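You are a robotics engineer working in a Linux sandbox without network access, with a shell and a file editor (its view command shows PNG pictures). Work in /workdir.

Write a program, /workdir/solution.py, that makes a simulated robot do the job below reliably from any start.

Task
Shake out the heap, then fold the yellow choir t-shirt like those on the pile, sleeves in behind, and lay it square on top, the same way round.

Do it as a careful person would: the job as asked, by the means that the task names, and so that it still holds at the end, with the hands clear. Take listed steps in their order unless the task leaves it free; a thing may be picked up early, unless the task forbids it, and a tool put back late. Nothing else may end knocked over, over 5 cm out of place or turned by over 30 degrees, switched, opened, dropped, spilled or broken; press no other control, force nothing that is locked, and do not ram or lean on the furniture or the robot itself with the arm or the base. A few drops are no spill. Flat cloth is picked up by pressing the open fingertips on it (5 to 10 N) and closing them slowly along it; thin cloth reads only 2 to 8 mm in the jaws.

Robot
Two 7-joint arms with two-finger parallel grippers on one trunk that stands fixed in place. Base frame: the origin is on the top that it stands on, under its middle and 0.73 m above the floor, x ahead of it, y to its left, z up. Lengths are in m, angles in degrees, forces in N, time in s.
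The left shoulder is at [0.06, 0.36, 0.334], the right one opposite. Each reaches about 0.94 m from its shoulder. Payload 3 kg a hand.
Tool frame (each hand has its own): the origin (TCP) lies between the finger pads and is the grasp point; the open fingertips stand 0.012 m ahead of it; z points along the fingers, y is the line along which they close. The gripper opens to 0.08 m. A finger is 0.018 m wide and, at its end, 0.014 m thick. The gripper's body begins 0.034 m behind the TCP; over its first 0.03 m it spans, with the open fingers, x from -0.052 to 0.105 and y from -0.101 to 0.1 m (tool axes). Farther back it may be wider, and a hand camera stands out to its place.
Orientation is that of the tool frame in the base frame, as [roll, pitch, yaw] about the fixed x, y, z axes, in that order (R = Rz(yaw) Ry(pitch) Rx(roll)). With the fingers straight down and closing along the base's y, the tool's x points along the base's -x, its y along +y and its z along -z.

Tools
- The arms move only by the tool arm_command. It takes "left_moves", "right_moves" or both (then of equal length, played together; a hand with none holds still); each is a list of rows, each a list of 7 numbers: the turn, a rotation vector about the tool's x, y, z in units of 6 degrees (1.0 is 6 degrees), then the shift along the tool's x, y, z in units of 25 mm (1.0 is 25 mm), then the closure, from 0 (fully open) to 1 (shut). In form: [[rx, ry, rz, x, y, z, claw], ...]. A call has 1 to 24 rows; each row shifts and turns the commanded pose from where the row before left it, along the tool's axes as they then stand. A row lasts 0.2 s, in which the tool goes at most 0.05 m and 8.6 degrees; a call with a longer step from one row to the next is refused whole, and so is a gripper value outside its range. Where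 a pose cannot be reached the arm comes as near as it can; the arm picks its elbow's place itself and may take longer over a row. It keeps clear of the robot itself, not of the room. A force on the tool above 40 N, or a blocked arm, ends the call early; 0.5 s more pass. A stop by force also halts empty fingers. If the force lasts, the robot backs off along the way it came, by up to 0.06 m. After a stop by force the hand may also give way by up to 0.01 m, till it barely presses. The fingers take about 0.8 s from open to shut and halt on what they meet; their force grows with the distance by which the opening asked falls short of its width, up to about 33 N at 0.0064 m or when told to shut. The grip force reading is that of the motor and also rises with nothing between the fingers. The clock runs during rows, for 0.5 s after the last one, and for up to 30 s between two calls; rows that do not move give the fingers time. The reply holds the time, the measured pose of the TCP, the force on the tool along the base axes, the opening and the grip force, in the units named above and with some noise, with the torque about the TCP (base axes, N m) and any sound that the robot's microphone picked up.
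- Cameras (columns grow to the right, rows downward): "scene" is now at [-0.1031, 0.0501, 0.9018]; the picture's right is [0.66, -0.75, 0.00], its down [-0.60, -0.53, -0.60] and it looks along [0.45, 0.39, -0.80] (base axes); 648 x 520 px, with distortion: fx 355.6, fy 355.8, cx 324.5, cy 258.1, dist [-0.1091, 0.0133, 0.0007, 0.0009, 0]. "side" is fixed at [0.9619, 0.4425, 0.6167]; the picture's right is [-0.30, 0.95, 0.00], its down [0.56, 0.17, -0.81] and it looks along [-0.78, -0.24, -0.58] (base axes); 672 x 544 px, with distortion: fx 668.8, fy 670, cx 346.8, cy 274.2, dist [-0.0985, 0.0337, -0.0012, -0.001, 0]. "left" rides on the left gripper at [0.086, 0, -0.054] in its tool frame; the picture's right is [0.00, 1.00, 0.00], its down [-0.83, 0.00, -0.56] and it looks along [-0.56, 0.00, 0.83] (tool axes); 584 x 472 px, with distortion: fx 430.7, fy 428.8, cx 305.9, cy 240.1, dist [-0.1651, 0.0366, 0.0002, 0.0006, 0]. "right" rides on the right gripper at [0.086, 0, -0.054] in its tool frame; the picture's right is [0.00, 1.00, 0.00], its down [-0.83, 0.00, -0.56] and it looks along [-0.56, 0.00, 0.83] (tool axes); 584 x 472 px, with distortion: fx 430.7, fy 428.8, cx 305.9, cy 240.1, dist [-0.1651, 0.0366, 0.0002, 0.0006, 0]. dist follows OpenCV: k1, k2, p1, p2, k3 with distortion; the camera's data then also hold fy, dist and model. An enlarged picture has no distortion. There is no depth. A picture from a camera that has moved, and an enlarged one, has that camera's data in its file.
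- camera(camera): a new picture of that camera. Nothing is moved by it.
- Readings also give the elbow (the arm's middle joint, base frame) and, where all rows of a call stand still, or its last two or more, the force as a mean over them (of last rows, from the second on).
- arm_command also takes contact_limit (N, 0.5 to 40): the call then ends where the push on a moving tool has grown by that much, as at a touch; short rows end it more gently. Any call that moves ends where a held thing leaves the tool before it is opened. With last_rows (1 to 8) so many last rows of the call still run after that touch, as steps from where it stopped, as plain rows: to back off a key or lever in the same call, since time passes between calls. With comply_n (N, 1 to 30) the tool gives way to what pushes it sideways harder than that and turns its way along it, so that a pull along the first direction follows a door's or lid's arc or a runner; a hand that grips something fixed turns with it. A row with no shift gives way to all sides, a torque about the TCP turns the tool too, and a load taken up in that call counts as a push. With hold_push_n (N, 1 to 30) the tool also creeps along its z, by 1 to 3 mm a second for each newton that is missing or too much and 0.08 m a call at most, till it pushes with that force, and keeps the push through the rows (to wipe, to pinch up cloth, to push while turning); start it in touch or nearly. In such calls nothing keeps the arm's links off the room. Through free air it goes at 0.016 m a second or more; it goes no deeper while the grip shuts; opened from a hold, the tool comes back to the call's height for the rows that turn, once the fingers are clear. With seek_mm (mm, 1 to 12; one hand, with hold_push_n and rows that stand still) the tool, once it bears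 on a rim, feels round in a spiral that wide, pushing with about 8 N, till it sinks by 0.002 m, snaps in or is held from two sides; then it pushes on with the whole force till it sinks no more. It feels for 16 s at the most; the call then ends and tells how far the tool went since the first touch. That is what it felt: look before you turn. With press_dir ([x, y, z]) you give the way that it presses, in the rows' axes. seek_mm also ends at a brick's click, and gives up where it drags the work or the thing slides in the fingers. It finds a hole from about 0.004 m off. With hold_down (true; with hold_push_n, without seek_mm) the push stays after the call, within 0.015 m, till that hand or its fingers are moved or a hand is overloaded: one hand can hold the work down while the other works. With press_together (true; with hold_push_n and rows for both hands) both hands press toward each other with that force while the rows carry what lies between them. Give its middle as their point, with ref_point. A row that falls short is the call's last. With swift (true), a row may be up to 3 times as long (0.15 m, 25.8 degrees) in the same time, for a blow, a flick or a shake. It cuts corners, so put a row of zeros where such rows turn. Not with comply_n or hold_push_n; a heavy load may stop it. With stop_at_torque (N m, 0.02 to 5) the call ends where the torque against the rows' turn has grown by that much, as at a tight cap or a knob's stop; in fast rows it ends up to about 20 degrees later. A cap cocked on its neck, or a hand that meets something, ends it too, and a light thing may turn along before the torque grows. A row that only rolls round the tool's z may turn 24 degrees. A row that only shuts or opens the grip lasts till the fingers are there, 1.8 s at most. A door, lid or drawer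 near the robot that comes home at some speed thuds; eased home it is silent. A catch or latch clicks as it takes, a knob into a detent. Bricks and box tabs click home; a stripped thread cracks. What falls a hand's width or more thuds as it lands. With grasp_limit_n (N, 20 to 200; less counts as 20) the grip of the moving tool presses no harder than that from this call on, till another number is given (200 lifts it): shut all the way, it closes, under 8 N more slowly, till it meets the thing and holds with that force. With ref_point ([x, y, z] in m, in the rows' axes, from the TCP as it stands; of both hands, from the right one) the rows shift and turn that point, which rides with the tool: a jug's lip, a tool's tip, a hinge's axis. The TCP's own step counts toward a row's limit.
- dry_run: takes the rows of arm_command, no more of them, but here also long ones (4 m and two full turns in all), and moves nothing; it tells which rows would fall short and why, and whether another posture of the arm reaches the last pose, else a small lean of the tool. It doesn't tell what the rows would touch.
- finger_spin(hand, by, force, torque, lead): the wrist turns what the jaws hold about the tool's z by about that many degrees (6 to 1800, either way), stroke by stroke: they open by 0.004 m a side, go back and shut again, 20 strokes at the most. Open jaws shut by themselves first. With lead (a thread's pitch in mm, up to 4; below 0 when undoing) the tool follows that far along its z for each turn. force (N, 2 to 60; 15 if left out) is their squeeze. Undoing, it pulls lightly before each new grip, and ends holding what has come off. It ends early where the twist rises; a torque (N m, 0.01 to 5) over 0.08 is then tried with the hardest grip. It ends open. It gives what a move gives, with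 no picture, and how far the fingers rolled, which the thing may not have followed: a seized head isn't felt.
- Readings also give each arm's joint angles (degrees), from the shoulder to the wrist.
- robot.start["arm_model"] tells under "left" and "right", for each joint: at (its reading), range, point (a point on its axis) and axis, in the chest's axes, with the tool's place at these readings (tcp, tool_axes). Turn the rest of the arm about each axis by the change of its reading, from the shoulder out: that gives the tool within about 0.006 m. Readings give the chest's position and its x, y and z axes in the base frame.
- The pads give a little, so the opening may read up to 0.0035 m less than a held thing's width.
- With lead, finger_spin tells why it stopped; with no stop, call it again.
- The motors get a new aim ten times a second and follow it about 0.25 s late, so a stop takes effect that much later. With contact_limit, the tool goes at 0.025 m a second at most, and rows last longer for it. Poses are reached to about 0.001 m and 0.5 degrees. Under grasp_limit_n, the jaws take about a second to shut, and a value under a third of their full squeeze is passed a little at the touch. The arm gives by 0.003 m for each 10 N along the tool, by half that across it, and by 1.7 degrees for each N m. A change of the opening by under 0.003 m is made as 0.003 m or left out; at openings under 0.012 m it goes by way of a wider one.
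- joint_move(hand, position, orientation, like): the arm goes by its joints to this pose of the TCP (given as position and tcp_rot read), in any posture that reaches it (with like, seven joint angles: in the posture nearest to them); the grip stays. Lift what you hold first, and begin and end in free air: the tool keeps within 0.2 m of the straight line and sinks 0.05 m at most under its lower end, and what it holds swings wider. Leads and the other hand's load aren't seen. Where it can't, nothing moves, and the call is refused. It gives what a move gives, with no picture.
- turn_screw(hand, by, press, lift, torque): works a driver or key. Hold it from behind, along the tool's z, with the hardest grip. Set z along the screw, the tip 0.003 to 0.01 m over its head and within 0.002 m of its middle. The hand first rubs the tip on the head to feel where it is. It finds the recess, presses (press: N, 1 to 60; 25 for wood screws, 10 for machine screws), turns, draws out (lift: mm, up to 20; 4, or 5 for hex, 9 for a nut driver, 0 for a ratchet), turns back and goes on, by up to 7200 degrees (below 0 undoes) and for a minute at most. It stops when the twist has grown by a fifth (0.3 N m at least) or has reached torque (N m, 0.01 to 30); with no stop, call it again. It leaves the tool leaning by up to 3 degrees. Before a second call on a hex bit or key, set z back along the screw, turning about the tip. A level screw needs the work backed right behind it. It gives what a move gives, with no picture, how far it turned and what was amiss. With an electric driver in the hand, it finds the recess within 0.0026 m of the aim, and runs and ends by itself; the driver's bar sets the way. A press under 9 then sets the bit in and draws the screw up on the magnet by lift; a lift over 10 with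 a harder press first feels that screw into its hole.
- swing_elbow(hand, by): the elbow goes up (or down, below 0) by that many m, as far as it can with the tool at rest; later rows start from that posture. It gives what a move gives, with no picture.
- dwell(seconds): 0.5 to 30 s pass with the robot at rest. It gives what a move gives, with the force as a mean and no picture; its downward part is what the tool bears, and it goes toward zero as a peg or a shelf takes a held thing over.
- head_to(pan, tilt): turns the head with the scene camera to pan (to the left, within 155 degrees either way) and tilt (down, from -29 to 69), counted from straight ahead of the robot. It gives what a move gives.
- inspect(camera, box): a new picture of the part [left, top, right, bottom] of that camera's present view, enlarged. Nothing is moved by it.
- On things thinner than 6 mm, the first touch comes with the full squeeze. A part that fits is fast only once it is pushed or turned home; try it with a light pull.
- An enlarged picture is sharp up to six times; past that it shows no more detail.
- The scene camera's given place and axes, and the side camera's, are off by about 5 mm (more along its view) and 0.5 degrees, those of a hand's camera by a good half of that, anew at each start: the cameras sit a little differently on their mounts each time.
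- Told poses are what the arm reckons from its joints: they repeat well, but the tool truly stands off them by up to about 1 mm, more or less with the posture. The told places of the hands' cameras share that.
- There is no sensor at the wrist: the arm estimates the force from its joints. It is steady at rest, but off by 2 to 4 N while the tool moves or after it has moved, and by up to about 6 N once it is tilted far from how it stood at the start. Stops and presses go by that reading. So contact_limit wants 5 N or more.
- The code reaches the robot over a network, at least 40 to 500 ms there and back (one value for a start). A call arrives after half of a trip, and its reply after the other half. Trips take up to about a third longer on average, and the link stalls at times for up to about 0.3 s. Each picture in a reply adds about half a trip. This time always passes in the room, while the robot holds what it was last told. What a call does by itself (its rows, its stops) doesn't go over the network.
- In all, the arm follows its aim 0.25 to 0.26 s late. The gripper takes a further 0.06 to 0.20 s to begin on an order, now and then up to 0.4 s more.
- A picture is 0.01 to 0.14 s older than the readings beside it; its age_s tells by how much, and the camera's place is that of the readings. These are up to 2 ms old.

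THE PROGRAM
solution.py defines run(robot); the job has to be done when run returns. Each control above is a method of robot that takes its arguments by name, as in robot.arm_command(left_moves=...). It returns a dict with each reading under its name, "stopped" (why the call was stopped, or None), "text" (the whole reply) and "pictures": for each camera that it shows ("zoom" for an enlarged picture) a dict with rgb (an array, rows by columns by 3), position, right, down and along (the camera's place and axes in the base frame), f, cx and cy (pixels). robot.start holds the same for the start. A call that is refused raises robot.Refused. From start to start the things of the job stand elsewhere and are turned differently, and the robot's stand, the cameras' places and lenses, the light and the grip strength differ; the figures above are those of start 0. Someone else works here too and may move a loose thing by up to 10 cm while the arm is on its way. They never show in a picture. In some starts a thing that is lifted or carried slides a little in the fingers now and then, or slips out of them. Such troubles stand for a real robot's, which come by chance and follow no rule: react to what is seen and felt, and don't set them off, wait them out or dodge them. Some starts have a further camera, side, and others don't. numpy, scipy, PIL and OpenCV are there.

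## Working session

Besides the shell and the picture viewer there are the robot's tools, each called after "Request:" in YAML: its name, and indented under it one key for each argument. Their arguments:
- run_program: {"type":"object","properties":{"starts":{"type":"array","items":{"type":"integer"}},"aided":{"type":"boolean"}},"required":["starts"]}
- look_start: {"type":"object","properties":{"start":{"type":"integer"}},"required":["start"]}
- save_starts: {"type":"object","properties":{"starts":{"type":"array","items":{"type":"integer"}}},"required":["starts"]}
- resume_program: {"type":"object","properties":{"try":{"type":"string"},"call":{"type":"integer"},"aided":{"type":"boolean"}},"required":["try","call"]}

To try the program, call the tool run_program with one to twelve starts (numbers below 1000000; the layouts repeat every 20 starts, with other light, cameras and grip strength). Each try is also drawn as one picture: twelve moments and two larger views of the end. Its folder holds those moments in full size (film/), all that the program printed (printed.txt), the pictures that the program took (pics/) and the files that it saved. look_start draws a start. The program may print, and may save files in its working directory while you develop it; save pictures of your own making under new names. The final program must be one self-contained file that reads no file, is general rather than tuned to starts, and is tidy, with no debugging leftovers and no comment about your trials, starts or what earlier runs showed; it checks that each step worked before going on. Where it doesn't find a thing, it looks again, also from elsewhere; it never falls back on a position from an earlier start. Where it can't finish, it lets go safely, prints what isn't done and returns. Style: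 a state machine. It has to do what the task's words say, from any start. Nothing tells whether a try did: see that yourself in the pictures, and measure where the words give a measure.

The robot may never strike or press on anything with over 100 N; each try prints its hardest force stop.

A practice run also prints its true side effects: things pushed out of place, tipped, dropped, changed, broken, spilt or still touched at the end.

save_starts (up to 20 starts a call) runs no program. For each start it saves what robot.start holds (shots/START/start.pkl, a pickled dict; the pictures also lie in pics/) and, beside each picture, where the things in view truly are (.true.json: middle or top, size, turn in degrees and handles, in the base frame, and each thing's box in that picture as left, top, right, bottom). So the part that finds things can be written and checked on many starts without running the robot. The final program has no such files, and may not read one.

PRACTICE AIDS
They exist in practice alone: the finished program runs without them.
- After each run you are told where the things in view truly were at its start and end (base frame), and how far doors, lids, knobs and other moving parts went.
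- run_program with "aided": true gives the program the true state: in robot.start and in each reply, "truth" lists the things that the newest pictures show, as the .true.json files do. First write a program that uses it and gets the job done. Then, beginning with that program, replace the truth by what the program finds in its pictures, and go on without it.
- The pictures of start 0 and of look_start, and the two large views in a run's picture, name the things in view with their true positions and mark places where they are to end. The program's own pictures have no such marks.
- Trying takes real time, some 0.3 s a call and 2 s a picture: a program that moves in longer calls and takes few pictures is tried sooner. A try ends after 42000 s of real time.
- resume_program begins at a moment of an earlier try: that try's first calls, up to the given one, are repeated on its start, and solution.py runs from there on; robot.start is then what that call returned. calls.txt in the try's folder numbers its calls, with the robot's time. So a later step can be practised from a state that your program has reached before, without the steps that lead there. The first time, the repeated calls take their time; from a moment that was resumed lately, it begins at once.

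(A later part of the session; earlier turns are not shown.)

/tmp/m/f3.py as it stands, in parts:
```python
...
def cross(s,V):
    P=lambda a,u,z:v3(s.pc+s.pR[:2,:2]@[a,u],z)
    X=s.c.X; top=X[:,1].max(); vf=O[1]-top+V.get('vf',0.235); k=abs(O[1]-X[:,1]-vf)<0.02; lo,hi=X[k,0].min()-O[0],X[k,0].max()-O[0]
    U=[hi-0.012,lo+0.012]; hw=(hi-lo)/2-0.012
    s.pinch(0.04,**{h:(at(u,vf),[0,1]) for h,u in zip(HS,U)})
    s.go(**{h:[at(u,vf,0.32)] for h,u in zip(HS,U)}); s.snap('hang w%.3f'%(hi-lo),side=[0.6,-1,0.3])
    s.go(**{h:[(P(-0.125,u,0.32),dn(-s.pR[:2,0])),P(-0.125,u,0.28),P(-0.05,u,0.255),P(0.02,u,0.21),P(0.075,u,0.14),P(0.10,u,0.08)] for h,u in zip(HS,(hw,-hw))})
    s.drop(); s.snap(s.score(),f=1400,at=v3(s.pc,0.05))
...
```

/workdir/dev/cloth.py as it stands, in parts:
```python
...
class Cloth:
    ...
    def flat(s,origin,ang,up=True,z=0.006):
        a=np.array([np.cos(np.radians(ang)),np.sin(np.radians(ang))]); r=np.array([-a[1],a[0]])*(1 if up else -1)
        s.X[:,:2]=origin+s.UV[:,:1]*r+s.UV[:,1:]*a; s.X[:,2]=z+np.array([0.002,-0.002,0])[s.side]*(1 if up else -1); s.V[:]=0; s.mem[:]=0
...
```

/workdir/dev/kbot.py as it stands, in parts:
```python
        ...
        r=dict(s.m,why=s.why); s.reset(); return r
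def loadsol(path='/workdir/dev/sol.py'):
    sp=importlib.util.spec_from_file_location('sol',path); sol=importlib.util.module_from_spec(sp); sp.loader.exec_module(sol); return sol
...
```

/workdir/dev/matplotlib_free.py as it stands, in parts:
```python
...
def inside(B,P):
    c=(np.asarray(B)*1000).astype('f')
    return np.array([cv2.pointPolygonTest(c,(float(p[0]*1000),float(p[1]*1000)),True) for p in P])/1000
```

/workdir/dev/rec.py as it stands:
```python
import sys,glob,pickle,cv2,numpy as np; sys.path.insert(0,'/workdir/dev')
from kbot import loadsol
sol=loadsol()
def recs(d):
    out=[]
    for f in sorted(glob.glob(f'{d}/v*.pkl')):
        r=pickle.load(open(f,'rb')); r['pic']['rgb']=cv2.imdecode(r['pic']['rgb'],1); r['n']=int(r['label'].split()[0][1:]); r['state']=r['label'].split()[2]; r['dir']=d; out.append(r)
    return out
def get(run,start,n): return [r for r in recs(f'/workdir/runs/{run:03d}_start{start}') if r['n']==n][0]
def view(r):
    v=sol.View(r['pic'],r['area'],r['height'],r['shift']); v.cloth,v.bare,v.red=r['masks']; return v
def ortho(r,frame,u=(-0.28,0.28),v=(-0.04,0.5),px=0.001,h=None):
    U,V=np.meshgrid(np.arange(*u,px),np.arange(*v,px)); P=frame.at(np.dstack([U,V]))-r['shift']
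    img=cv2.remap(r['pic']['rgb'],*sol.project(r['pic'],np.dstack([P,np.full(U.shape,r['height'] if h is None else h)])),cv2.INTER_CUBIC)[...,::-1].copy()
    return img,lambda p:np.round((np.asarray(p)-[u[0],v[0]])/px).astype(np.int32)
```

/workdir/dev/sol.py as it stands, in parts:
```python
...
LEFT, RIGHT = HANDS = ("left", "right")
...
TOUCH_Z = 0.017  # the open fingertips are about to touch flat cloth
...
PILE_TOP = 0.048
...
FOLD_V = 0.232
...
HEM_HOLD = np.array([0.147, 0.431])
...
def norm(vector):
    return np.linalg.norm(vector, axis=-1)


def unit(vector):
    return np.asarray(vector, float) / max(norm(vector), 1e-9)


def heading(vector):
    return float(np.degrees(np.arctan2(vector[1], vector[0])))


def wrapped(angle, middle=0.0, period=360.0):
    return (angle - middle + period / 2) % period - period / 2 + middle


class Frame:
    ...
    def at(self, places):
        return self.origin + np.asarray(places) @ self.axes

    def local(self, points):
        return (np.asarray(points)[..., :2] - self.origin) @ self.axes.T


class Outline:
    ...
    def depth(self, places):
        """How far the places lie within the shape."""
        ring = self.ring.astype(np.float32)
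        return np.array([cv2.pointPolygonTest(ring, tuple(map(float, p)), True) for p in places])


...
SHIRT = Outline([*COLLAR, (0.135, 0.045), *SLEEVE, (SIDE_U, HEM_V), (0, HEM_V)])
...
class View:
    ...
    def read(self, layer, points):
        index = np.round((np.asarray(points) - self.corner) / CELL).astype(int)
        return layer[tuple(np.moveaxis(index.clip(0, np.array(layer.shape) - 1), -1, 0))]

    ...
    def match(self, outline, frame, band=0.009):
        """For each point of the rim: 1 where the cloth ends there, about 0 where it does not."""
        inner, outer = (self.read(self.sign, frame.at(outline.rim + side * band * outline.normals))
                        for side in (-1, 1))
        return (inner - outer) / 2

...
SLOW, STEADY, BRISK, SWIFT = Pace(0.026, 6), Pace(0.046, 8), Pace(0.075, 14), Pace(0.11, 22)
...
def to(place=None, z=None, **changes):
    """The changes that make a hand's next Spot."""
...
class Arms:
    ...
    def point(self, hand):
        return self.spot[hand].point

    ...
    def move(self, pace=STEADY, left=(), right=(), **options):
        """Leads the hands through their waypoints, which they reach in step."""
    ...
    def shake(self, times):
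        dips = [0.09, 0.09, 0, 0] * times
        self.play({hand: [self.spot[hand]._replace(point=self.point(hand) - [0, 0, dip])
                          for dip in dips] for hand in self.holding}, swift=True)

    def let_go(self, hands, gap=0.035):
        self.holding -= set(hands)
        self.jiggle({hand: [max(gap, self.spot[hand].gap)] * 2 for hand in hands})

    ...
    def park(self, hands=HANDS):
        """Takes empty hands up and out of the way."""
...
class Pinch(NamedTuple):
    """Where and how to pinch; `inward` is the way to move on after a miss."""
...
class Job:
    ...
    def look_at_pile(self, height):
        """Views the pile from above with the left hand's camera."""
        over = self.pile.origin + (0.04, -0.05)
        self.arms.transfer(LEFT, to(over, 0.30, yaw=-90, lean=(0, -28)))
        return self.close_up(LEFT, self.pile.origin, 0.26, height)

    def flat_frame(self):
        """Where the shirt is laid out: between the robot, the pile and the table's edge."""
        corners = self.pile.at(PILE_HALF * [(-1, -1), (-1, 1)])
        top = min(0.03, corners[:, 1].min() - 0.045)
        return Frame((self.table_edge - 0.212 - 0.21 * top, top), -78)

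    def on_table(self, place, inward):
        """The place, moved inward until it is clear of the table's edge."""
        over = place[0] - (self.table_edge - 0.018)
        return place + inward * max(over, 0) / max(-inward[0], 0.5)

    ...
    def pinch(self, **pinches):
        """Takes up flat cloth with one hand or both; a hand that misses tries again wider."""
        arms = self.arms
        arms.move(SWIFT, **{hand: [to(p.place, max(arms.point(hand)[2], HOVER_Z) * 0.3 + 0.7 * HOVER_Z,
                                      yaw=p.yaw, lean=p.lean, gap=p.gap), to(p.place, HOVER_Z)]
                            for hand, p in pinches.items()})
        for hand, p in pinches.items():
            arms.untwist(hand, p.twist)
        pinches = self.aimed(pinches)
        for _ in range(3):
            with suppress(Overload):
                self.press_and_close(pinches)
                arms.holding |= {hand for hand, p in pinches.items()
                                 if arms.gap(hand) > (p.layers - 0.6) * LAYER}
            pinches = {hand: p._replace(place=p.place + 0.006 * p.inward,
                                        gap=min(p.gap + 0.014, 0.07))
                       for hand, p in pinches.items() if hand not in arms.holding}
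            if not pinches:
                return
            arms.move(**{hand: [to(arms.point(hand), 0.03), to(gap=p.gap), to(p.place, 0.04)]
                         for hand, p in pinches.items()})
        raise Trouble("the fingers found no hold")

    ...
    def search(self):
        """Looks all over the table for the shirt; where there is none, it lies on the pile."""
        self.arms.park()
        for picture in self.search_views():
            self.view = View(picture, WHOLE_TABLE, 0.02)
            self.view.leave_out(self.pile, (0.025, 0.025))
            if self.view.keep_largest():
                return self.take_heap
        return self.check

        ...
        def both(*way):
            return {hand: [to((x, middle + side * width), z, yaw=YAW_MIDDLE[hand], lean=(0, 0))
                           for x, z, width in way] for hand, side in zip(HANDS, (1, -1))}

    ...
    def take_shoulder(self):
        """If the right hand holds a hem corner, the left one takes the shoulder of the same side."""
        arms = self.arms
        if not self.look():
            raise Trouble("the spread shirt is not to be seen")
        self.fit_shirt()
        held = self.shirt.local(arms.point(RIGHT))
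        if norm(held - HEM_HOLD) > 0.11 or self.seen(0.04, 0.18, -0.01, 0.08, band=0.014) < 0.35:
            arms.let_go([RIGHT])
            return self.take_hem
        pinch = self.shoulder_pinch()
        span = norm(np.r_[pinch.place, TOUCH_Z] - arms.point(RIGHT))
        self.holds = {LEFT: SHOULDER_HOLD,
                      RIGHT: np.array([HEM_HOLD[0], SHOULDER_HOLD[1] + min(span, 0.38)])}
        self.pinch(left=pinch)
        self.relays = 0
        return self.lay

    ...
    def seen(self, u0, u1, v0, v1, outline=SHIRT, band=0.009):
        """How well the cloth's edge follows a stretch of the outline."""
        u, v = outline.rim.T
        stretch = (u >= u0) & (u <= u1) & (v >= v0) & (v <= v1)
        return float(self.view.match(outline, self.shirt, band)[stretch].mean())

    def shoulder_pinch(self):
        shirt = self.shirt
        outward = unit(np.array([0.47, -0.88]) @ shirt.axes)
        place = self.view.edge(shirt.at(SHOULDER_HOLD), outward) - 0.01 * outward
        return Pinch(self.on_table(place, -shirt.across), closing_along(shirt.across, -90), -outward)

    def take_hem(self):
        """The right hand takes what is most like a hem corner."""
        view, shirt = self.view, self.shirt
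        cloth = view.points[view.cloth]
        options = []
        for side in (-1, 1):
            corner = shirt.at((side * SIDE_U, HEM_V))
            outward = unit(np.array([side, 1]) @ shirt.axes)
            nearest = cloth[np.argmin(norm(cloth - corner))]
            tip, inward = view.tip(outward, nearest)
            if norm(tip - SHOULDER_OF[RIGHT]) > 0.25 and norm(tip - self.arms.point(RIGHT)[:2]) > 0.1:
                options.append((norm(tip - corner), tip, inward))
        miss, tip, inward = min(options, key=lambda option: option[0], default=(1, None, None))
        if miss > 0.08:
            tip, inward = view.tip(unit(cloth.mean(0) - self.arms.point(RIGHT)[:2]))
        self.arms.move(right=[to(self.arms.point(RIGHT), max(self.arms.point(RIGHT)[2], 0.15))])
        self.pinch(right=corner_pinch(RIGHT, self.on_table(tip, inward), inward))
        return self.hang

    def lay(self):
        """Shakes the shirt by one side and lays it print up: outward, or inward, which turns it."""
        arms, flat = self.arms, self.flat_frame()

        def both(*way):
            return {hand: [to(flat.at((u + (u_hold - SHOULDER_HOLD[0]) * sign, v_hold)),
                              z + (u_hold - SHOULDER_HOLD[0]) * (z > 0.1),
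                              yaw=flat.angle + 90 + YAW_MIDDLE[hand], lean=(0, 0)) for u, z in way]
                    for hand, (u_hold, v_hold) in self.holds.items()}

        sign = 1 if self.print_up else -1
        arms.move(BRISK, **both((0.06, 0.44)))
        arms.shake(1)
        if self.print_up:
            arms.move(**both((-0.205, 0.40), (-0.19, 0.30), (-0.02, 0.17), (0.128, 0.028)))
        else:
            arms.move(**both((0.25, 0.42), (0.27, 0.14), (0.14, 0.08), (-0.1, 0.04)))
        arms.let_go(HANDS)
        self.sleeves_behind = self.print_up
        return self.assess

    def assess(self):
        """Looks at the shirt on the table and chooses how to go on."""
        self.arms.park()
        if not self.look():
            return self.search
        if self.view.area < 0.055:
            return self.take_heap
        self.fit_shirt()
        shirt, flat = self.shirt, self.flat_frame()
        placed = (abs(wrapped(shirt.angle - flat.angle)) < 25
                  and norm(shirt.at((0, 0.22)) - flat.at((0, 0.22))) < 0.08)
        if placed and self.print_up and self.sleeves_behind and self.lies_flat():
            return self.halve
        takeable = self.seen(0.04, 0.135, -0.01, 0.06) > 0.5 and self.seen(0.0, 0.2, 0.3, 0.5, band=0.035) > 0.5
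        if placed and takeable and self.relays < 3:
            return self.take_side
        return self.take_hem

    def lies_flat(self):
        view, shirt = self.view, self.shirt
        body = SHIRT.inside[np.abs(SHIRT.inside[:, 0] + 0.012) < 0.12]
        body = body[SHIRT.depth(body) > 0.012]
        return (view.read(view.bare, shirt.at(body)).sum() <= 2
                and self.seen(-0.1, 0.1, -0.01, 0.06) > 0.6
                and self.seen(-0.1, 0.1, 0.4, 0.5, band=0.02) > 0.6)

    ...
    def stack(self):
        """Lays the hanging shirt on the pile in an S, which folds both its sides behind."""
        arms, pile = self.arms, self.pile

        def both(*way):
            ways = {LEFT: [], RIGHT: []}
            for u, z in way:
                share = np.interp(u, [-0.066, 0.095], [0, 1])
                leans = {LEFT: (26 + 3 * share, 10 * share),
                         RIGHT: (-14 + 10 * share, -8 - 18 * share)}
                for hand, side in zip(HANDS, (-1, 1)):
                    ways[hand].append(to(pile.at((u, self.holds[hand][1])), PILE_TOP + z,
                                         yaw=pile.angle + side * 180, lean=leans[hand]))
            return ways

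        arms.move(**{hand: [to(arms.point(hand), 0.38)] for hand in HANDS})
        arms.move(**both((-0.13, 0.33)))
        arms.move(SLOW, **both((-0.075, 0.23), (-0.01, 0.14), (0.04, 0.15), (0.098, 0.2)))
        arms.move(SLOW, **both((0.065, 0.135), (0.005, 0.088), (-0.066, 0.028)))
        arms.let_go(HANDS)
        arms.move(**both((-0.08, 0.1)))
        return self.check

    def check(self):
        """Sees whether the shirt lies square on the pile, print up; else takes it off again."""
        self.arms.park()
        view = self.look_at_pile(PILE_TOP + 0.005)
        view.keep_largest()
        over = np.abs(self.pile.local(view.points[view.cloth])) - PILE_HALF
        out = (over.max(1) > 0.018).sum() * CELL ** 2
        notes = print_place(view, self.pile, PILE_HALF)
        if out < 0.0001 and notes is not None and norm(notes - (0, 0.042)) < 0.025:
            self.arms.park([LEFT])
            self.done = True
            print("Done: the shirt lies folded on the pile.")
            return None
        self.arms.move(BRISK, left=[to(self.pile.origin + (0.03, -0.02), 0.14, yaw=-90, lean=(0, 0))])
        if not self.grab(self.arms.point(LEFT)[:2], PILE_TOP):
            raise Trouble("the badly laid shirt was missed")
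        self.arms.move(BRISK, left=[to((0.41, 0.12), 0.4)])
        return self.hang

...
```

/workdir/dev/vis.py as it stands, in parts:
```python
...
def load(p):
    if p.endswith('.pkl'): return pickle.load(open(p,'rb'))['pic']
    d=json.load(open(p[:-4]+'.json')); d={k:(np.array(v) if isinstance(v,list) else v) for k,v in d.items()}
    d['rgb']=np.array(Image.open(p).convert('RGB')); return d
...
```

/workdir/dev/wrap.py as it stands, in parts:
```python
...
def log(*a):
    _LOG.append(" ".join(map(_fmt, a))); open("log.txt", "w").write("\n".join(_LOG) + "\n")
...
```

View /workdir/dev/v.png

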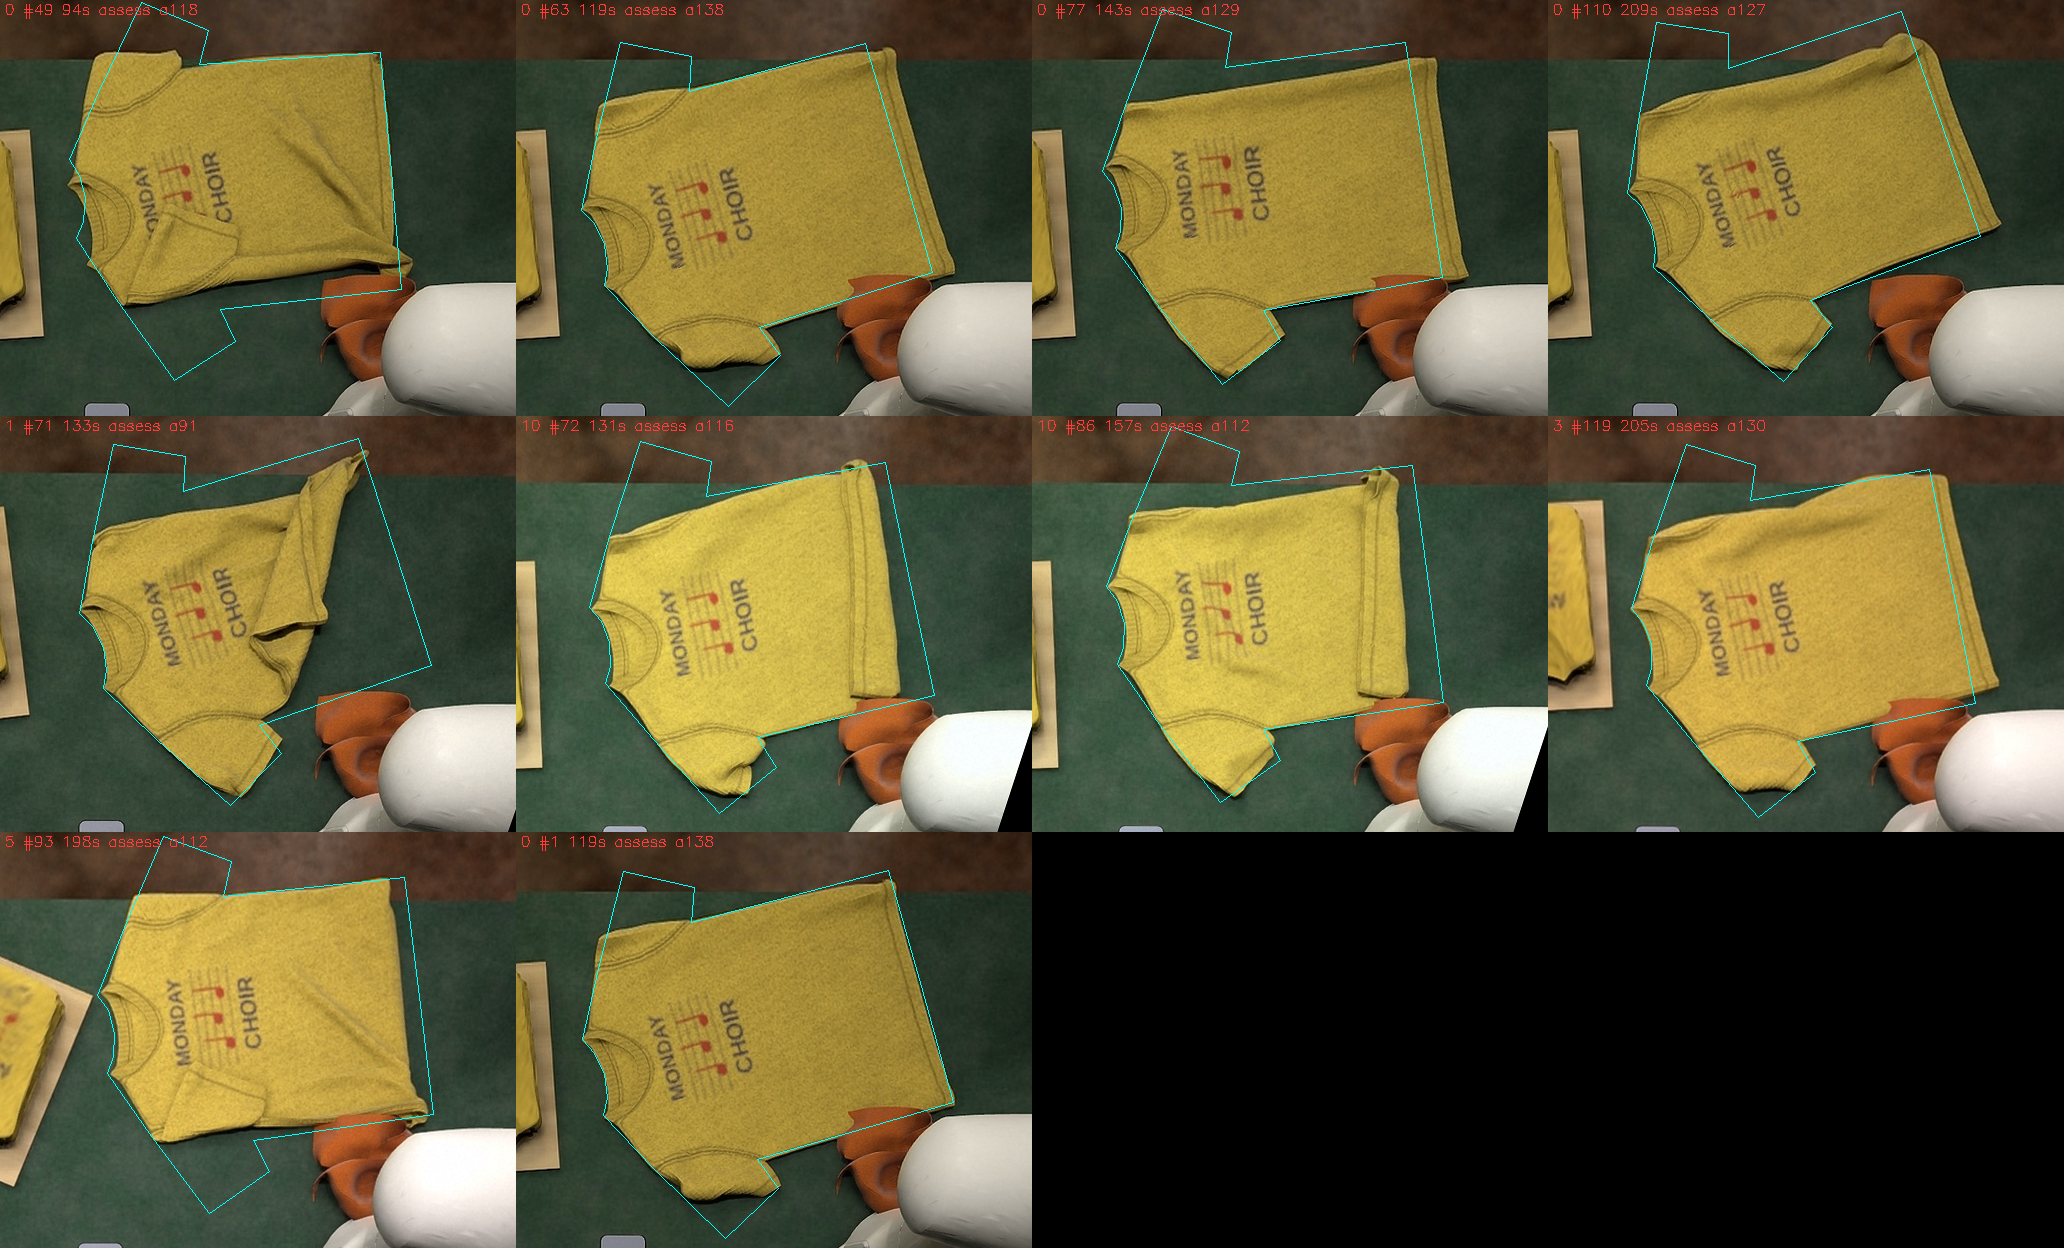

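```bash
cd /workdir; for s in 0 1 10 3 5 8; do echo "--- start $s"; python3 - <<E
import pickle,re
C=pickle.load(open('runs/013_start$s/calls.pkl','rb'))
out=[]
for l in open('runs/013_start$s/log.txt'):
    m=re.match(r'== (\w+) after #(\d+) t=([\d.]+) holding=(.*)',l)
    if m:
        n=int(m[2]); c=[c for c in C if c[0]<=n and 'right_finger_gap' in c[3]]
        g=''
        if c:
            r=c[-1][3]; g=' '.join(f"{h[0]}{r[h+'_finger_gap']*1000:.1f}" for h in ('left','right') if h in m[4])
        out.append(f"{m[1]}#{n}({g})")
print(' '.join(out))
E
done
```

```text
--- start 0
survey#0() take_heap#0() hang#9(l6.2) hang#21(r2.7) take_second_corner#25(r2.7) spread#30(l3.5 r2.7) take_shoulder#36(r2.7) lay#41(l4.6 r2.7) assess#45() take_side#49() lay#55(l3.0 r3.2) assess#59() take_side#63() lay#69(l3.8 r3.5) assess#73() take_hem#77() hang#82(r6.5) take_second_corner#86(r5.9) spread#91(l2.4 r5.9) take_shoulder#97(r5.1) lay#102(l4.3 r5.1) assess#106() take_hem#110()
--- start 1
survey#0() take_heap#0() hang#9(l5.2) hang#21(r3.0) take_second_corner#25(r2.6) spread#30(l2.2 r2.6) take_shoulder#36(r2.6) take_hem#38() hang#43(r3.3) take_second_corner#47(r3.3) spread#52(l2.2 r3.3) take_shoulder#58(r3.3) lay#63(l1.9 r3.3) assess#67() take_hem#71() hang#76(r4.1) take_second_corner#80(r4.1) spread#85(l2.6 r4.1) take_shoulder#91(r4.1) take_hem#93() hang#98(r2.6) take_second_corner#102(r2.6) spread#107(l3.0 r2.6)
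--- start 10
survey#0() take_heap#0() hang#9(l9.3) hang#21(r3.1) take_second_corner#25(r3.1) spread#30(l3.1 r3.1) take_shoulder#36(r3.1) take_hem#38() hang#44(r3.1) take_second_corner#48(r3.1) spread#53(l2.5 r3.1) take_shoulder#59(r3.1) lay#64(l4.7 r3.1) assess#68() take_side#72() lay#78(l3.7 r4.0) assess#82() take_hem#86() hang#91(r5.3) take_second_corner#95(r5.3) spread#100(l3.4 r5.3) take_shoulder#106(r5.0) lay#111(l3.7 r5.0)
--- start 3
survey#0() take_heap#0() hang#9(l7.0) hang#21(r2.9) take_second_corner#25(r2.6) spread#30(l3.2 r2.6) take_shoulder#36(r2.6) take_hem#38() hang#43(r2.6) take_second_corner#47(r2.6) spread#55(l4.5 r2.6) take_shoulder#61(r2.6) take_hem#63() hang#68(r3.2) take_second_corner#72(r3.2) spread#77(l2.9 r3.2) take_shoulder#83(r3.2) take_hem#85() hang#91(r2.9) take_second_corner#95(r2.9) spread#100(l2.6 r2.9) take_shoulder#106(r2.9) lay#111(l5.4 r2.9) assess#115() take_side#119() lay#125(l5.8 r3.8)
--- start 5
survey#0() take_heap#0() hang#9(l6.5) hang#21(r2.5) take_second_corner#25(r2.5) spread#30(l2.9 r2.5) take_shoulder#36(r2.5) take_hem#38() hang#43(r3.4) take_second_corner#47(r3.4) spread#52(l2.5 r3.4) take_shoulder#58(r3.4) take_hem#60() hang#65(r3.2) take_second_corner#69(r2.9) spread#74(l3.2 r2.9) take_shoulder#80(r2.9) lay#85(l2.5 r2.9) assess#89() take_side#93() lay#99(l2.1 r4.6)
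--- start 8
survey#0() take_heap#0() hang#9(l6.3) hang#21(r2.6) take_second_corner#25(r2.6) spread#30(l2.6 r2.6) take_shoulder#36(r2.6) take_hem#38() hang#44(r2.6) take_second_corner#48(r2.6) spread#53(l4.0 r2.6) take_shoulder#59(r2.6) take_hem#61() hang#67(r3.6) take_second_corner#71(r3.6) spread#76(l4.3 r3.6) take_shoulder#82(r3.6) take_hem#84() hang#89(r4.0) take_second_corner#93(r4.0) spread#98(l3.3 r4.0) take_shoulder#104(r4.0) take_hem#106() hang#111(r2.3) take_second_corner#115(r2.0) spread#120(l3.6 r2.0) take_shoulder#126(r2.0) take_hem#128()
```

```bash
cd /workdir; ls runs/017_start0/ runs/017_start0/film | head -60; tail -n 25 runs/017_start0/log.txt | cut -c1-260; cat dev/snaps.py
```

```text
runs/017_start0/:
calls.pkl
calls.txt
film
film.png
log.txt
pics
printed.txt
s000_24_stack_side.jpg
s001_26_stack_side.jpg
s002_28_stack_side.jpg
s003_30_stack_side.jpg
s004_32_stack_side.jpg
s005_38_see_side.jpg
solution.py
v000.pkl
v001.pkl
v002.pkl
v003.pkl
v004.pkl
v005.pkl
v006.pkl
v007.pkl

runs/017_start0/film:
00_119s.png
01_125s.png
02_136s.png
03_136s.png
04_144s.png
05_152s.png
06_162s.png
07_172s.png
08_181s.png
09_181s.png
10_192s.png
11_192s.png
    offset [0.002, 0.0] agree 0.99
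  #21 t=152.4 r=311 a | l4 [0.492, -0.184, 0.021] F[1.1, 0.7, 2.2] g55.9 e0.31,0.16 q3=21 | r4 [0.318, -0.19, 0.02] F[-1.2, 1.3, 1.9] g49.7 e0.20,-0.27 q3=4
  #22 t=155.5 r=365 a | l12 [0.49, -0.184, 0.018] F[-0.6, -0.6, 6.8] g7.8 e0.31,0.16 q3=21 | r12 [0.318, -0.19, 0.017] F[-1.5, 1.8, 7.7] g6.5 e0.20,-0.27 q3=5
== stack after #22 t=155.5 holding=['left', 'right']
  #23 t=158.7 r=414 a | l8 [0.49, -0.184, 0.376] F[1.4, 0.2, 0.7] g7.6 e0.27,0.18 q3=27 | r8 [0.318, -0.189, 0.378] F[-0.6, 0.6, 0.2] g6.2 e-0.06,-0.48 q3=-8
    truth [[0.304, -0.202, 0.31], [0.336, -0.2, 0.138], [0.379, -0.168, 0.055], [0.38, -0.216, 0.234]] [0.288, -0.186, 0.298] centre [0.402, -0.183, 0.264] top 0.388 corners [[0.273, -0.179, 0.245], [0.272, -0.185, 0.353], [0.484, -0.228, 0.326], [0.486, -0.12
  #25 t=161.8 r=454 a | l6 [0.42, 0.082, 0.379] F[2.5, -1.0, 1.0] g7.6 e0.11,0.32 q3=23 | r6 [0.248, 0.064, 0.378] F[-1.9, 0.1, -0.4] g6.2 e0.00,-0.39 q3=18
    truth [[0.236, 0.061, 0.318], [0.267, 0.078, 0.141], [0.305, 0.114, 0.061], [0.311, 0.046, 0.238]] [0.223, 0.093, 0.304] centre [0.333, 0.083, 0.268] top 0.392 corners [[0.204, 0.089, 0.252], [0.243, 0.047, 0.346], [0.417, 0.039, 0.329], [0.411, 0.155, 0.1
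  #27 t=164.7 r=493 a | l8 [0.41, 0.177, 0.224] F[1.4, -1.0, 0.4] g7.6 e0.12,0.33 q3=18 | r8 [0.236, 0.158, 0.224] F[-0.4, -0.3, 1.7] g6.2 e0.10,-0.27 q3=25
    truth [[0.225, 0.155, 0.162], [0.266, 0.106, 0.055], [0.305, 0.096, 0.007], [0.301, 0.131, 0.086]] [0.214, 0.186, 0.148] centre [0.324, 0.156, 0.13] top 0.237 corners [[0.196, 0.181, 0.096], [0.257, 0.098, 0.056], [0.415, 0.134, 0.093], [0.417, 0.186, 0.15
  #29 t=167.9 r=549 a | l7 [0.398, 0.309, 0.248] F[-0.2, 0.8, 0.1] g7.6 e0.08,0.35 q3=7 | r7 [0.223, 0.292, 0.248] F[-0.5, 0.7, 1.8] g6.2 e0.15,-0.21 q3=31
    truth [[0.211, 0.289, 0.181], [0.246, 0.229, 0.073], [0.28, 0.161, 0.049], [0.292, 0.275, 0.105]] [0.194, 0.317, 0.172] centre [0.31, 0.285, 0.147] top 0.261 corners [[0.178, 0.31, 0.12], [0.29, 0.154, 0.049], [0.409, 0.252, 0.06], [0.396, 0.319, 0.191]]
  #31 t=171.8 r=629 a | l10 [0.413, 0.147, 0.077] F[1.8, 1.0, -1.1] g7.6 e0.23,0.31 q3=17 | r10 [0.241, 0.128, 0.076] F[-1.4, 1.1, 1.5] g6.2 e0.15,-0.19 q3=5
    truth [[0.224, 0.173, 0.049], [0.244, 0.218, 0.055], [0.28, 0.16, 0.049], [0.292, 0.245, 0.056]] [0.207, 0.19, 0.049] centre [0.318, 0.206, 0.062] top 0.092 corners [[0.204, 0.291, 0.057], [0.199, 0.135, 0.052], [0.423, 0.147, 0.057], [0.415, 0.279, 0.075]
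  #33 t=173.3 r=671 a | l2 [0.412, 0.147, 0.077] F[1.7, 0.0, -1.1] g34.6 e0.23,0.31 q3=17 | r2 [0.241, 0.128, 0.076] F[-0.9, -0.5, 0.9] g35.4 e0.15,-0.19 q3=5
  #34 t=174.5 r=695 a | l2 [0.416, 0.133, 0.148] F[0.7, 0.0, 1.3] g34.6 e0.18,0.31 q3=19 | r2 [0.241, 0.114, 0.149] F[-1.2, 1.1, -0.5] g35.4 e0.12,-0.24 q3=13
== check after #34 t=174.5 holding=[]
END done True t 174.5 real 695.321
  #35 t=177.9 r=705 j | r0 [0.421, -0.549, 0.25] F[0.3, 1.1, 0.8] g35.4 e0.03,-0.39 q3=-22
  #36 t=181.4 r=714 j | l0 [0.343, 0.152, 0.3] F[1.8, 0.6, -0.5] g34.6 e-0.00,0.34 q3=27
    truth [[0.224, 0.174, 0.049], [0.244, 0.218, 0.056], [0.28, 0.16, 0.049], [0.292, 0.245, 0.056]] [0.206, 0.193, 0.049] centre [0.318, 0.207, 0.061] top 0.092 corners [[0.204, 0.294, 0.058], [0.215, 0.116, 0.065], [0.418, 0.132, 0.066], [0.414, 0.282, 0.074
  #39 t=183.9 r=723 a | l3 [0.366, 0.278, 0.115] F[0.9, -0.2, -0.2] g40.5 e0.09,0.35 q3=2
  #40 t=187.0 r=822 a | l2 [0.366, 0.278, 0.069] F[2.1, -1.4, 3.1] g39.7 e0.15,0.34 q3=2 stopped in row 2 (left hand): the force on the tool changed by as much as was asked; the commanded pose now lies on the row's line, as far along as the tool got
  #41 t=188.1 r=846 a | l2 [0.365, 0.278, 0.119] F[2.1, 0.6, 0.4] g39.7 e0.08,0.35 q3=2
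  #42 t=192.3 r=855 a | l2 [0.287, 0.27, 0.116] F[1.6, -0.5, 1.2] g39.7 e-0.17,0.13 q3=93 left hand out of reach, approached as far as the arm can: row 2 (row 2: joint 4 at its end (1 is at the shoulder); short by 0.045 m and 7.0 degrees)
import sys,glob,cv2,numpy as np,os
K={x.split('=')[0]:eval(x.split('=')[1]) for x in sys.argv[1:] if '=' in x}; F=[f for d in sys.argv[1:] if '=' not in d for f in sorted(glob.glob(d+'/s[0-9]*.jpg'))][K.get('first',0):K.get('last',99)]
cols=K.get('cols',4); w=1860//cols; T=[]
for f in F:
    im=cv2.imread(f); b=K.get('box'); im=im[b[1]:b[3],b[0]:b[2]] if b else im; im=cv2.resize(im,(w,int(w*K.get('asp',0.8)))); cv2.putText(im,os.path.basename(f)[:-4],(3,14),0,0.5,(0,255,255)); T.append(im)
T+=[T[0]*0]*(-len(T)%cols); cv2.imwrite('/workdir/dev/v2.png',np.vstack([np.hstack(T[k:k+cols]) for k in range(0,len(T),cols)]))
```

```bash
cd /workdir; python3 - <<'E'
import sys; sys.path.insert(0,'/workdir/dev')
from rec import *
import cv2
R=recs('/workdir/runs/017_start0'); r=R[-1]; print(r['label'], r['truth'])
a=r['pic']['rgb'][...,::-1]; b=cv2.imread('runs/017_start0/s005_38_see_side.jpg')
c=cv2.imread('runs/017_start0/film/11_192s.png'); print(c.shape)
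a=cv2.resize(a,None,fx=1.5,fy=1.5,interpolation=cv2.INTER_CUBIC); b=cv2.resize(b[120:420,150:500],(826,708),interpolation=cv2.INTER_CUBIC)
cv2.imwrite('dev/v2.png',np.hstack([a,b]))
E
```

```text
#37 181s see {'name': 'yellow choir t-shirt', 'centre': [0.318, 0.207, 0.061], 'corners': [[0.204, 0.294, 0.058], [0.215, 0.116, 0.065], [0.418, 0.132, 0.066], [0.414, 0.282, 0.074]], 'top_z': 0.092, 'own_corners': [[0.224, 0.174, 0.049], [0.244, 0.218, 0.056], [0.28, 0.16, 0.049], [0.292, 0.245, 0.056]], 'lies_open': 0.28, 'neck': [0.206, 0.193, 0.049]}
(400, 640, 3)
```

View /workdir/dev/v2.png

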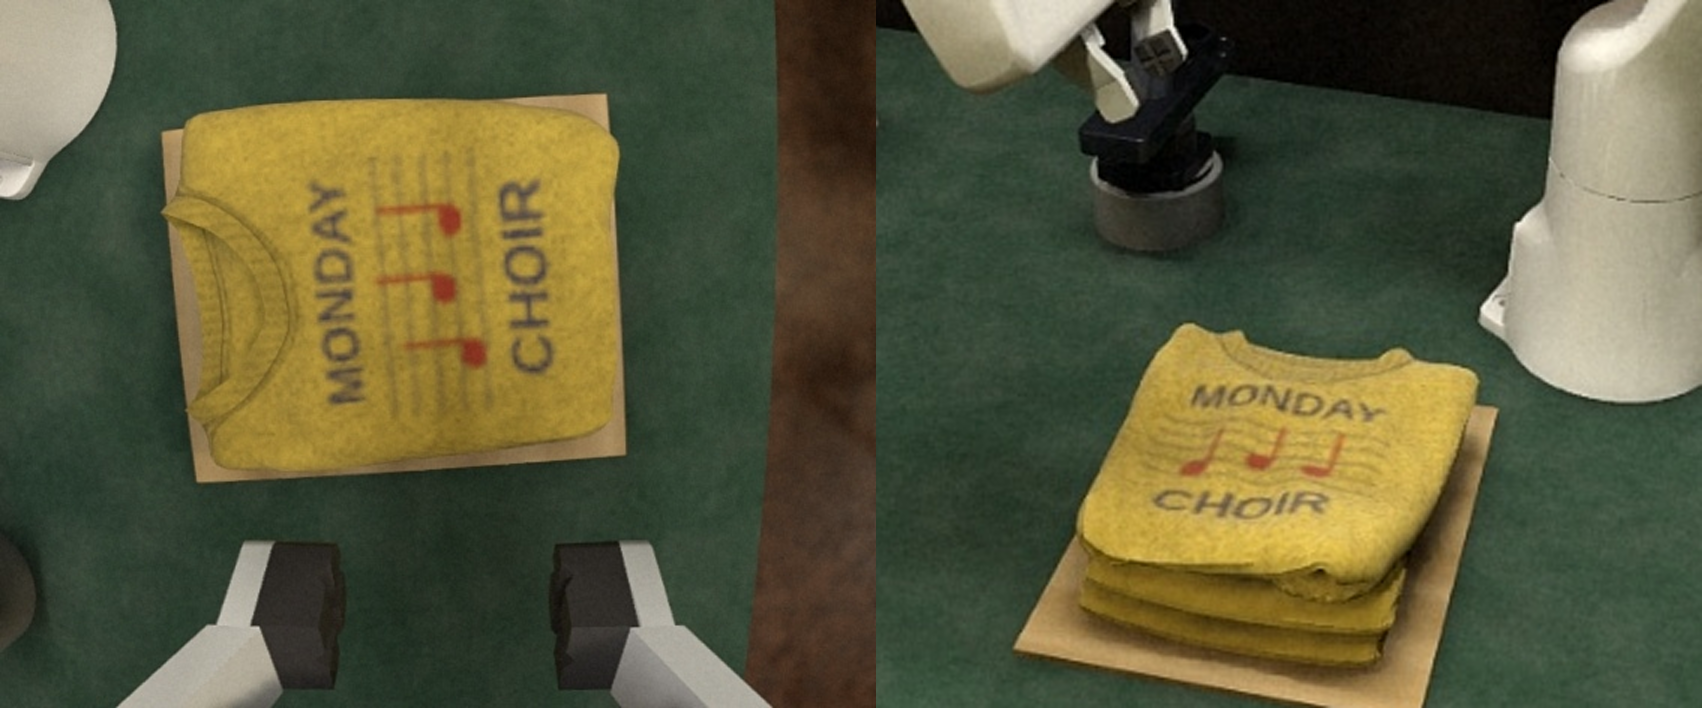

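```bash
cd /workdir; cp dev/sol.py dev/sol_017.py; python3 - <<'E'
s=open('dev/sol.py').read()
def rep(a,b):
    global s
    assert s.count(a)==1,(s.count(a),a); s=s.replace(a,b)
rep('''        held = self.shirt.local(arms.point(RIGHT))
        if norm(held - HEM_HOLD) > 0.11 or self.seen(0.04, 0.18, -0.01, 0.08, band=0.014) < 0.35:
            arms.let_go([RIGHT])
            return self.take_hem
        pinch = self.shoulder_pinch()
        span''','''        held = self.shirt.local(arms.point(RIGHT))
        if norm(held - HEM_HOLD) < 0.11 and self.seen(0.04, 0.18, -0.01, 0.08, band=0.014) > 0.35:
            pinch = self.shoulder_pinch()
        else:
            pinch = self.shoulder_by_distance()
        if pinch is None:
            arms.let_go([RIGHT])
            return self.take_hem
        span''')
rep('''    def take_hem(self):''','''    def shoulder_by_distance(self):
        """The pinch at the shoulder of a doubled shirt; None if the right hand holds a sleeve."""
        view, held = self.view, self.arms.point(RIGHT)
        cloth = view.points[view.cloth]
        distance = np.hypot(norm(cloth - held[:2]), held[2] - TOUCH_Z)
        arc = cloth[np.abs(distance - 0.35) < 0.003]
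        if not len(arc) or distance[np.argmax(cloth @ (0.95, 0.31))] > 0.335:
            return None
        rim = arc[np.argmax(arc[:, 0])]
        inward = unit(cloth[norm(cloth - rim) < 0.04].mean(0) - rim)
        self.print_up = view.red.sum() >= 15
        return Pinch(self.on_table(rim + 0.01 * inward, inward),
                     wrapped(heading(held[:2] - rim), -90, 180), inward)

    def take_hem(self):''')
rep('''        arms.move(BRISK, **both((0.06, 0.44)))
        arms.shake(1)
''','''        arms.move(BRISK, **both((0.06, 0.44)))
        if not self.relays:
            self.holds[RIGHT] = HEM_HOLD
            arms.move(right=both((0.06, 0.44))[RIGHT], contact_limit=6)
            self.holds[RIGHT] = np.array([HEM_HOLD[0], flat.local(arms.point(RIGHT))[1] - 0.002])
        arms.shake(1)
''')
rep('''        takeable = self.seen(0.04, 0.135, -0.01, 0.06) > 0.5 and self.seen(0.0, 0.2, 0.3, 0.5, band=0.035) > 0.5
        if placed and takeable and self.relays < 3:
            return self.take_side
        return self.take_hem
''','''        if not placed or self.seen(0.04, 0.135, -0.01, 0.06) < 0.5:
            return self.take_hem
        if self.relays < 3 and self.seen(0.0, 0.2, 0.3, 0.5, band=0.03) > 0.5:
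            return self.take_side
        self.pinch(left=self.shoulder_pinch())
        return self.hang
''')
rep('''        body = SHIRT.inside[np.abs(SHIRT.inside[:, 0] + 0.012) < 0.12]
        body = body[SHIRT.depth(body) > 0.012]
        return (view.read(view.bare, shirt.at(body)).sum() <= 2
''','''        body = SHIRT.inside[np.abs(SHIRT.inside[:, 0] + 0.012) < 0.12]
        body = body[SHIRT.depth(body) > 0.012]
        return (view.read(view.bare, shirt.at(body)).sum() <= 2
                and view.read(view.cloth, shirt.at([(-0.135, FOLD_V), (0.133, FOLD_V)])).all()
''')
rep("0.21 * top, top), -78)","0.17 * top, top), -80)")
rep('''            arms.move(**{hand: [to(arms.point(hand), 0.03), to(gap=p.gap), to(p.place, 0.04)]
''','''            arms.move(**{hand: [to(arms.point(hand), 0.03), to(p.place, 0.04, gap=p.gap)]
''')
rep('''        arms.move(**both((-0.08, 0.1)))
        return self.check
''','''        arms.move(**both((-0.08, 0.1)))
        return self.pat

    def pat(self):
        """Presses down the corner at which the two folds cross."""
        arms, corner = self.arms, self.pile.at((0.068, 0.088))
        arms.park([RIGHT])
        arms.move(BRISK, left=[to(corner, PILE_TOP + 0.07, yaw=-90, lean=(0, 0), gap=0.014)])
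        arms.move(left=[to(corner, PILE_TOP + 0.012)], contact_limit=8)
        arms.move(left=[to(corner, PILE_TOP + 0.1, gap=0.035)])
        return self.check
''')
rep('''        self.arms.park()
        view = self.look_at_pile(PILE_TOP + 0.005)''','''        view = self.look_at_pile(PILE_TOP + 0.005)''')
open('dev/sol.py','w').write(s)
E
cat dev/keval.py; cat dev/mrun.py
```

```text
from kbot import *
from multiprocessing import Pool
class FakeView:
    height=0.003; area=0.1; points=np.zeros((1,2)); cloth=np.array([True])
    def edge(self,p,o,span=0): return p
def one(n):
    sol=loadsol(); b=KBot(n); job=sol.Job(b); arms=job.arms; job.pile=sol.Frame(*pile_of(n)); job.table_edge=0.545; job.view=FakeView(); R={}
    arms.shake=lambda n:None; job.aimed=lambda p:p; job.close_up=lambda *a:None; job.look=lambda *a:True; job.seen=lambda *a:1; job.fit_halved=lambda:0.232; sol.find_pile=lambda *a:(job.pile,1)
    def step(name,f): f(); R[name]=b.report()
    step('park0',arms.park); job.holds={'left':sol.SHOULDER_HOLD,'right':sol.HEM_HOLD}; job.print_up=False
    step('inward',job.lay); step('park1',arms.park); flat=job.flat_frame(); job.shirt=sol.Frame(flat.at((0.028,0)),flat.angle); job.view.tip=lambda o,near,r=0:(near+0.013*o,0); job.print_up=True
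    step('side',job.take_side); step('outward',job.lay); step('park2',arms.park); job.shirt=flat
    step('halve',job.halve); step('fold',job.take_fold); step('stack',job.stack); step('park3',lambda:(arms.park(),job.look_at_pile(0),arms.park()))
    return n,R
if __name__=='__main__':
    N=eval(sys.argv[1]) if len(sys.argv)>1 else range(20)
    with Pool(2) as p: R=p.map(one,N)
    table(R)
    if len(sys.argv)>2:
        for n,r in R: print(n,np.round(pile_of(n)[0],2),pile_of(n)[1],*[f"|{s}: "+' '.join(f"{k} {v*(1000 if k in('meet','own','wall','shelf','err') else 1):.0f}" if k!='why' else str(v) for k,v in r[s].items()) for s in sys.argv[2:]])
import sys,time,os,shutil,io,contextlib,importlib.util,traceback; os.environ['OPENBLAS_NUM_THREADS']='1'; sys.path.insert(0,'/workdir/dev')
from free import *
import cv2; cv2.setNumThreads(1)
def go(spec):
    n,seed,kw=spec; d=f'/tmp/m/r{n}_{seed}'; shutil.rmtree(d,ignore_errors=True); os.makedirs(d); os.chdir(d)
    sp=importlib.util.spec_from_file_location('sol','/workdir/solution.py'); sol=importlib.util.module_from_spec(sp); sp.loader.exec_module(sol)
    kw=dict(kw); sol.TIME_LIMIT=kw.pop('limit',300); flat=kw.pop('flat',None); m=Mock(n,seed,heap=flat is None,**kw)
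    if flat is not None:
        ymax=min(0.03,m.pc[1]-0.16); m.c.flat([0.30-0.21*ymax,ymax],-80,up=bool(flat)); m.idle(0.5); sol.DevJob.take_heap=lambda j,f=sol.DevJob.take_heap:f(j) if j.head else j.assess
    m.begin(); t=time.time(); out=io.StringIO()
    say=m.say
    def say2(*a):
        k=len(m.warn); say(*a)
        if len(m.warn)>k: sol.log('   !!',*a)
    m.say=say2; step=sol.DevJob.step
    def step2(job,state):
        try: pickle.dump((m,{k:v for k,v in job.__dict__.items() if k in('head','shift','table_edge','print_up','relays','holds')},job.pile and (job.pile.origin,job.pile.angle),job.shirt and (job.shirt.origin,job.shirt.angle)),open(f's_{state.__name__}.pkl','wb')) if 0 else 0
        finally: return step(job,state)
    with contextlib.redirect_stdout(out):
        try: sol.run(m)
        except Exception: traceback.print_exc(file=out)
    m.mat=lambda u,v:Free.mat(m,u,v); sc=Free.score(m)
    for k,e in enumerate(([0,0,1.5],[0.7,-1,0.6])): cv2.imwrite(f'x{k} {sc if k==0 else ""}.png',m.view(v3(m.pc,0.05)+e,v3(m.pc,0.05),f=1300,w=310,h=310)[...,::-1])
    st=[l.split()[1] for l in open('log.txt') if l.startswith('==')]
    return f'--- {n},{seed} t={m.t:.0f} real={time.time()-t:.0f} {sc}\n'+' '.join(st)+'\n'+out.getvalue()[-1500:]
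if __name__=='__main__':
    kw=eval(sys.argv[2]) if len(sys.argv)>2 else {}
    with Pool(2,maxtasksperchild=1) as p:
        for r in p.imap(go,[(n,s,kw) for n,s in eval(sys.argv[1])]): print(r,flush=True)
```

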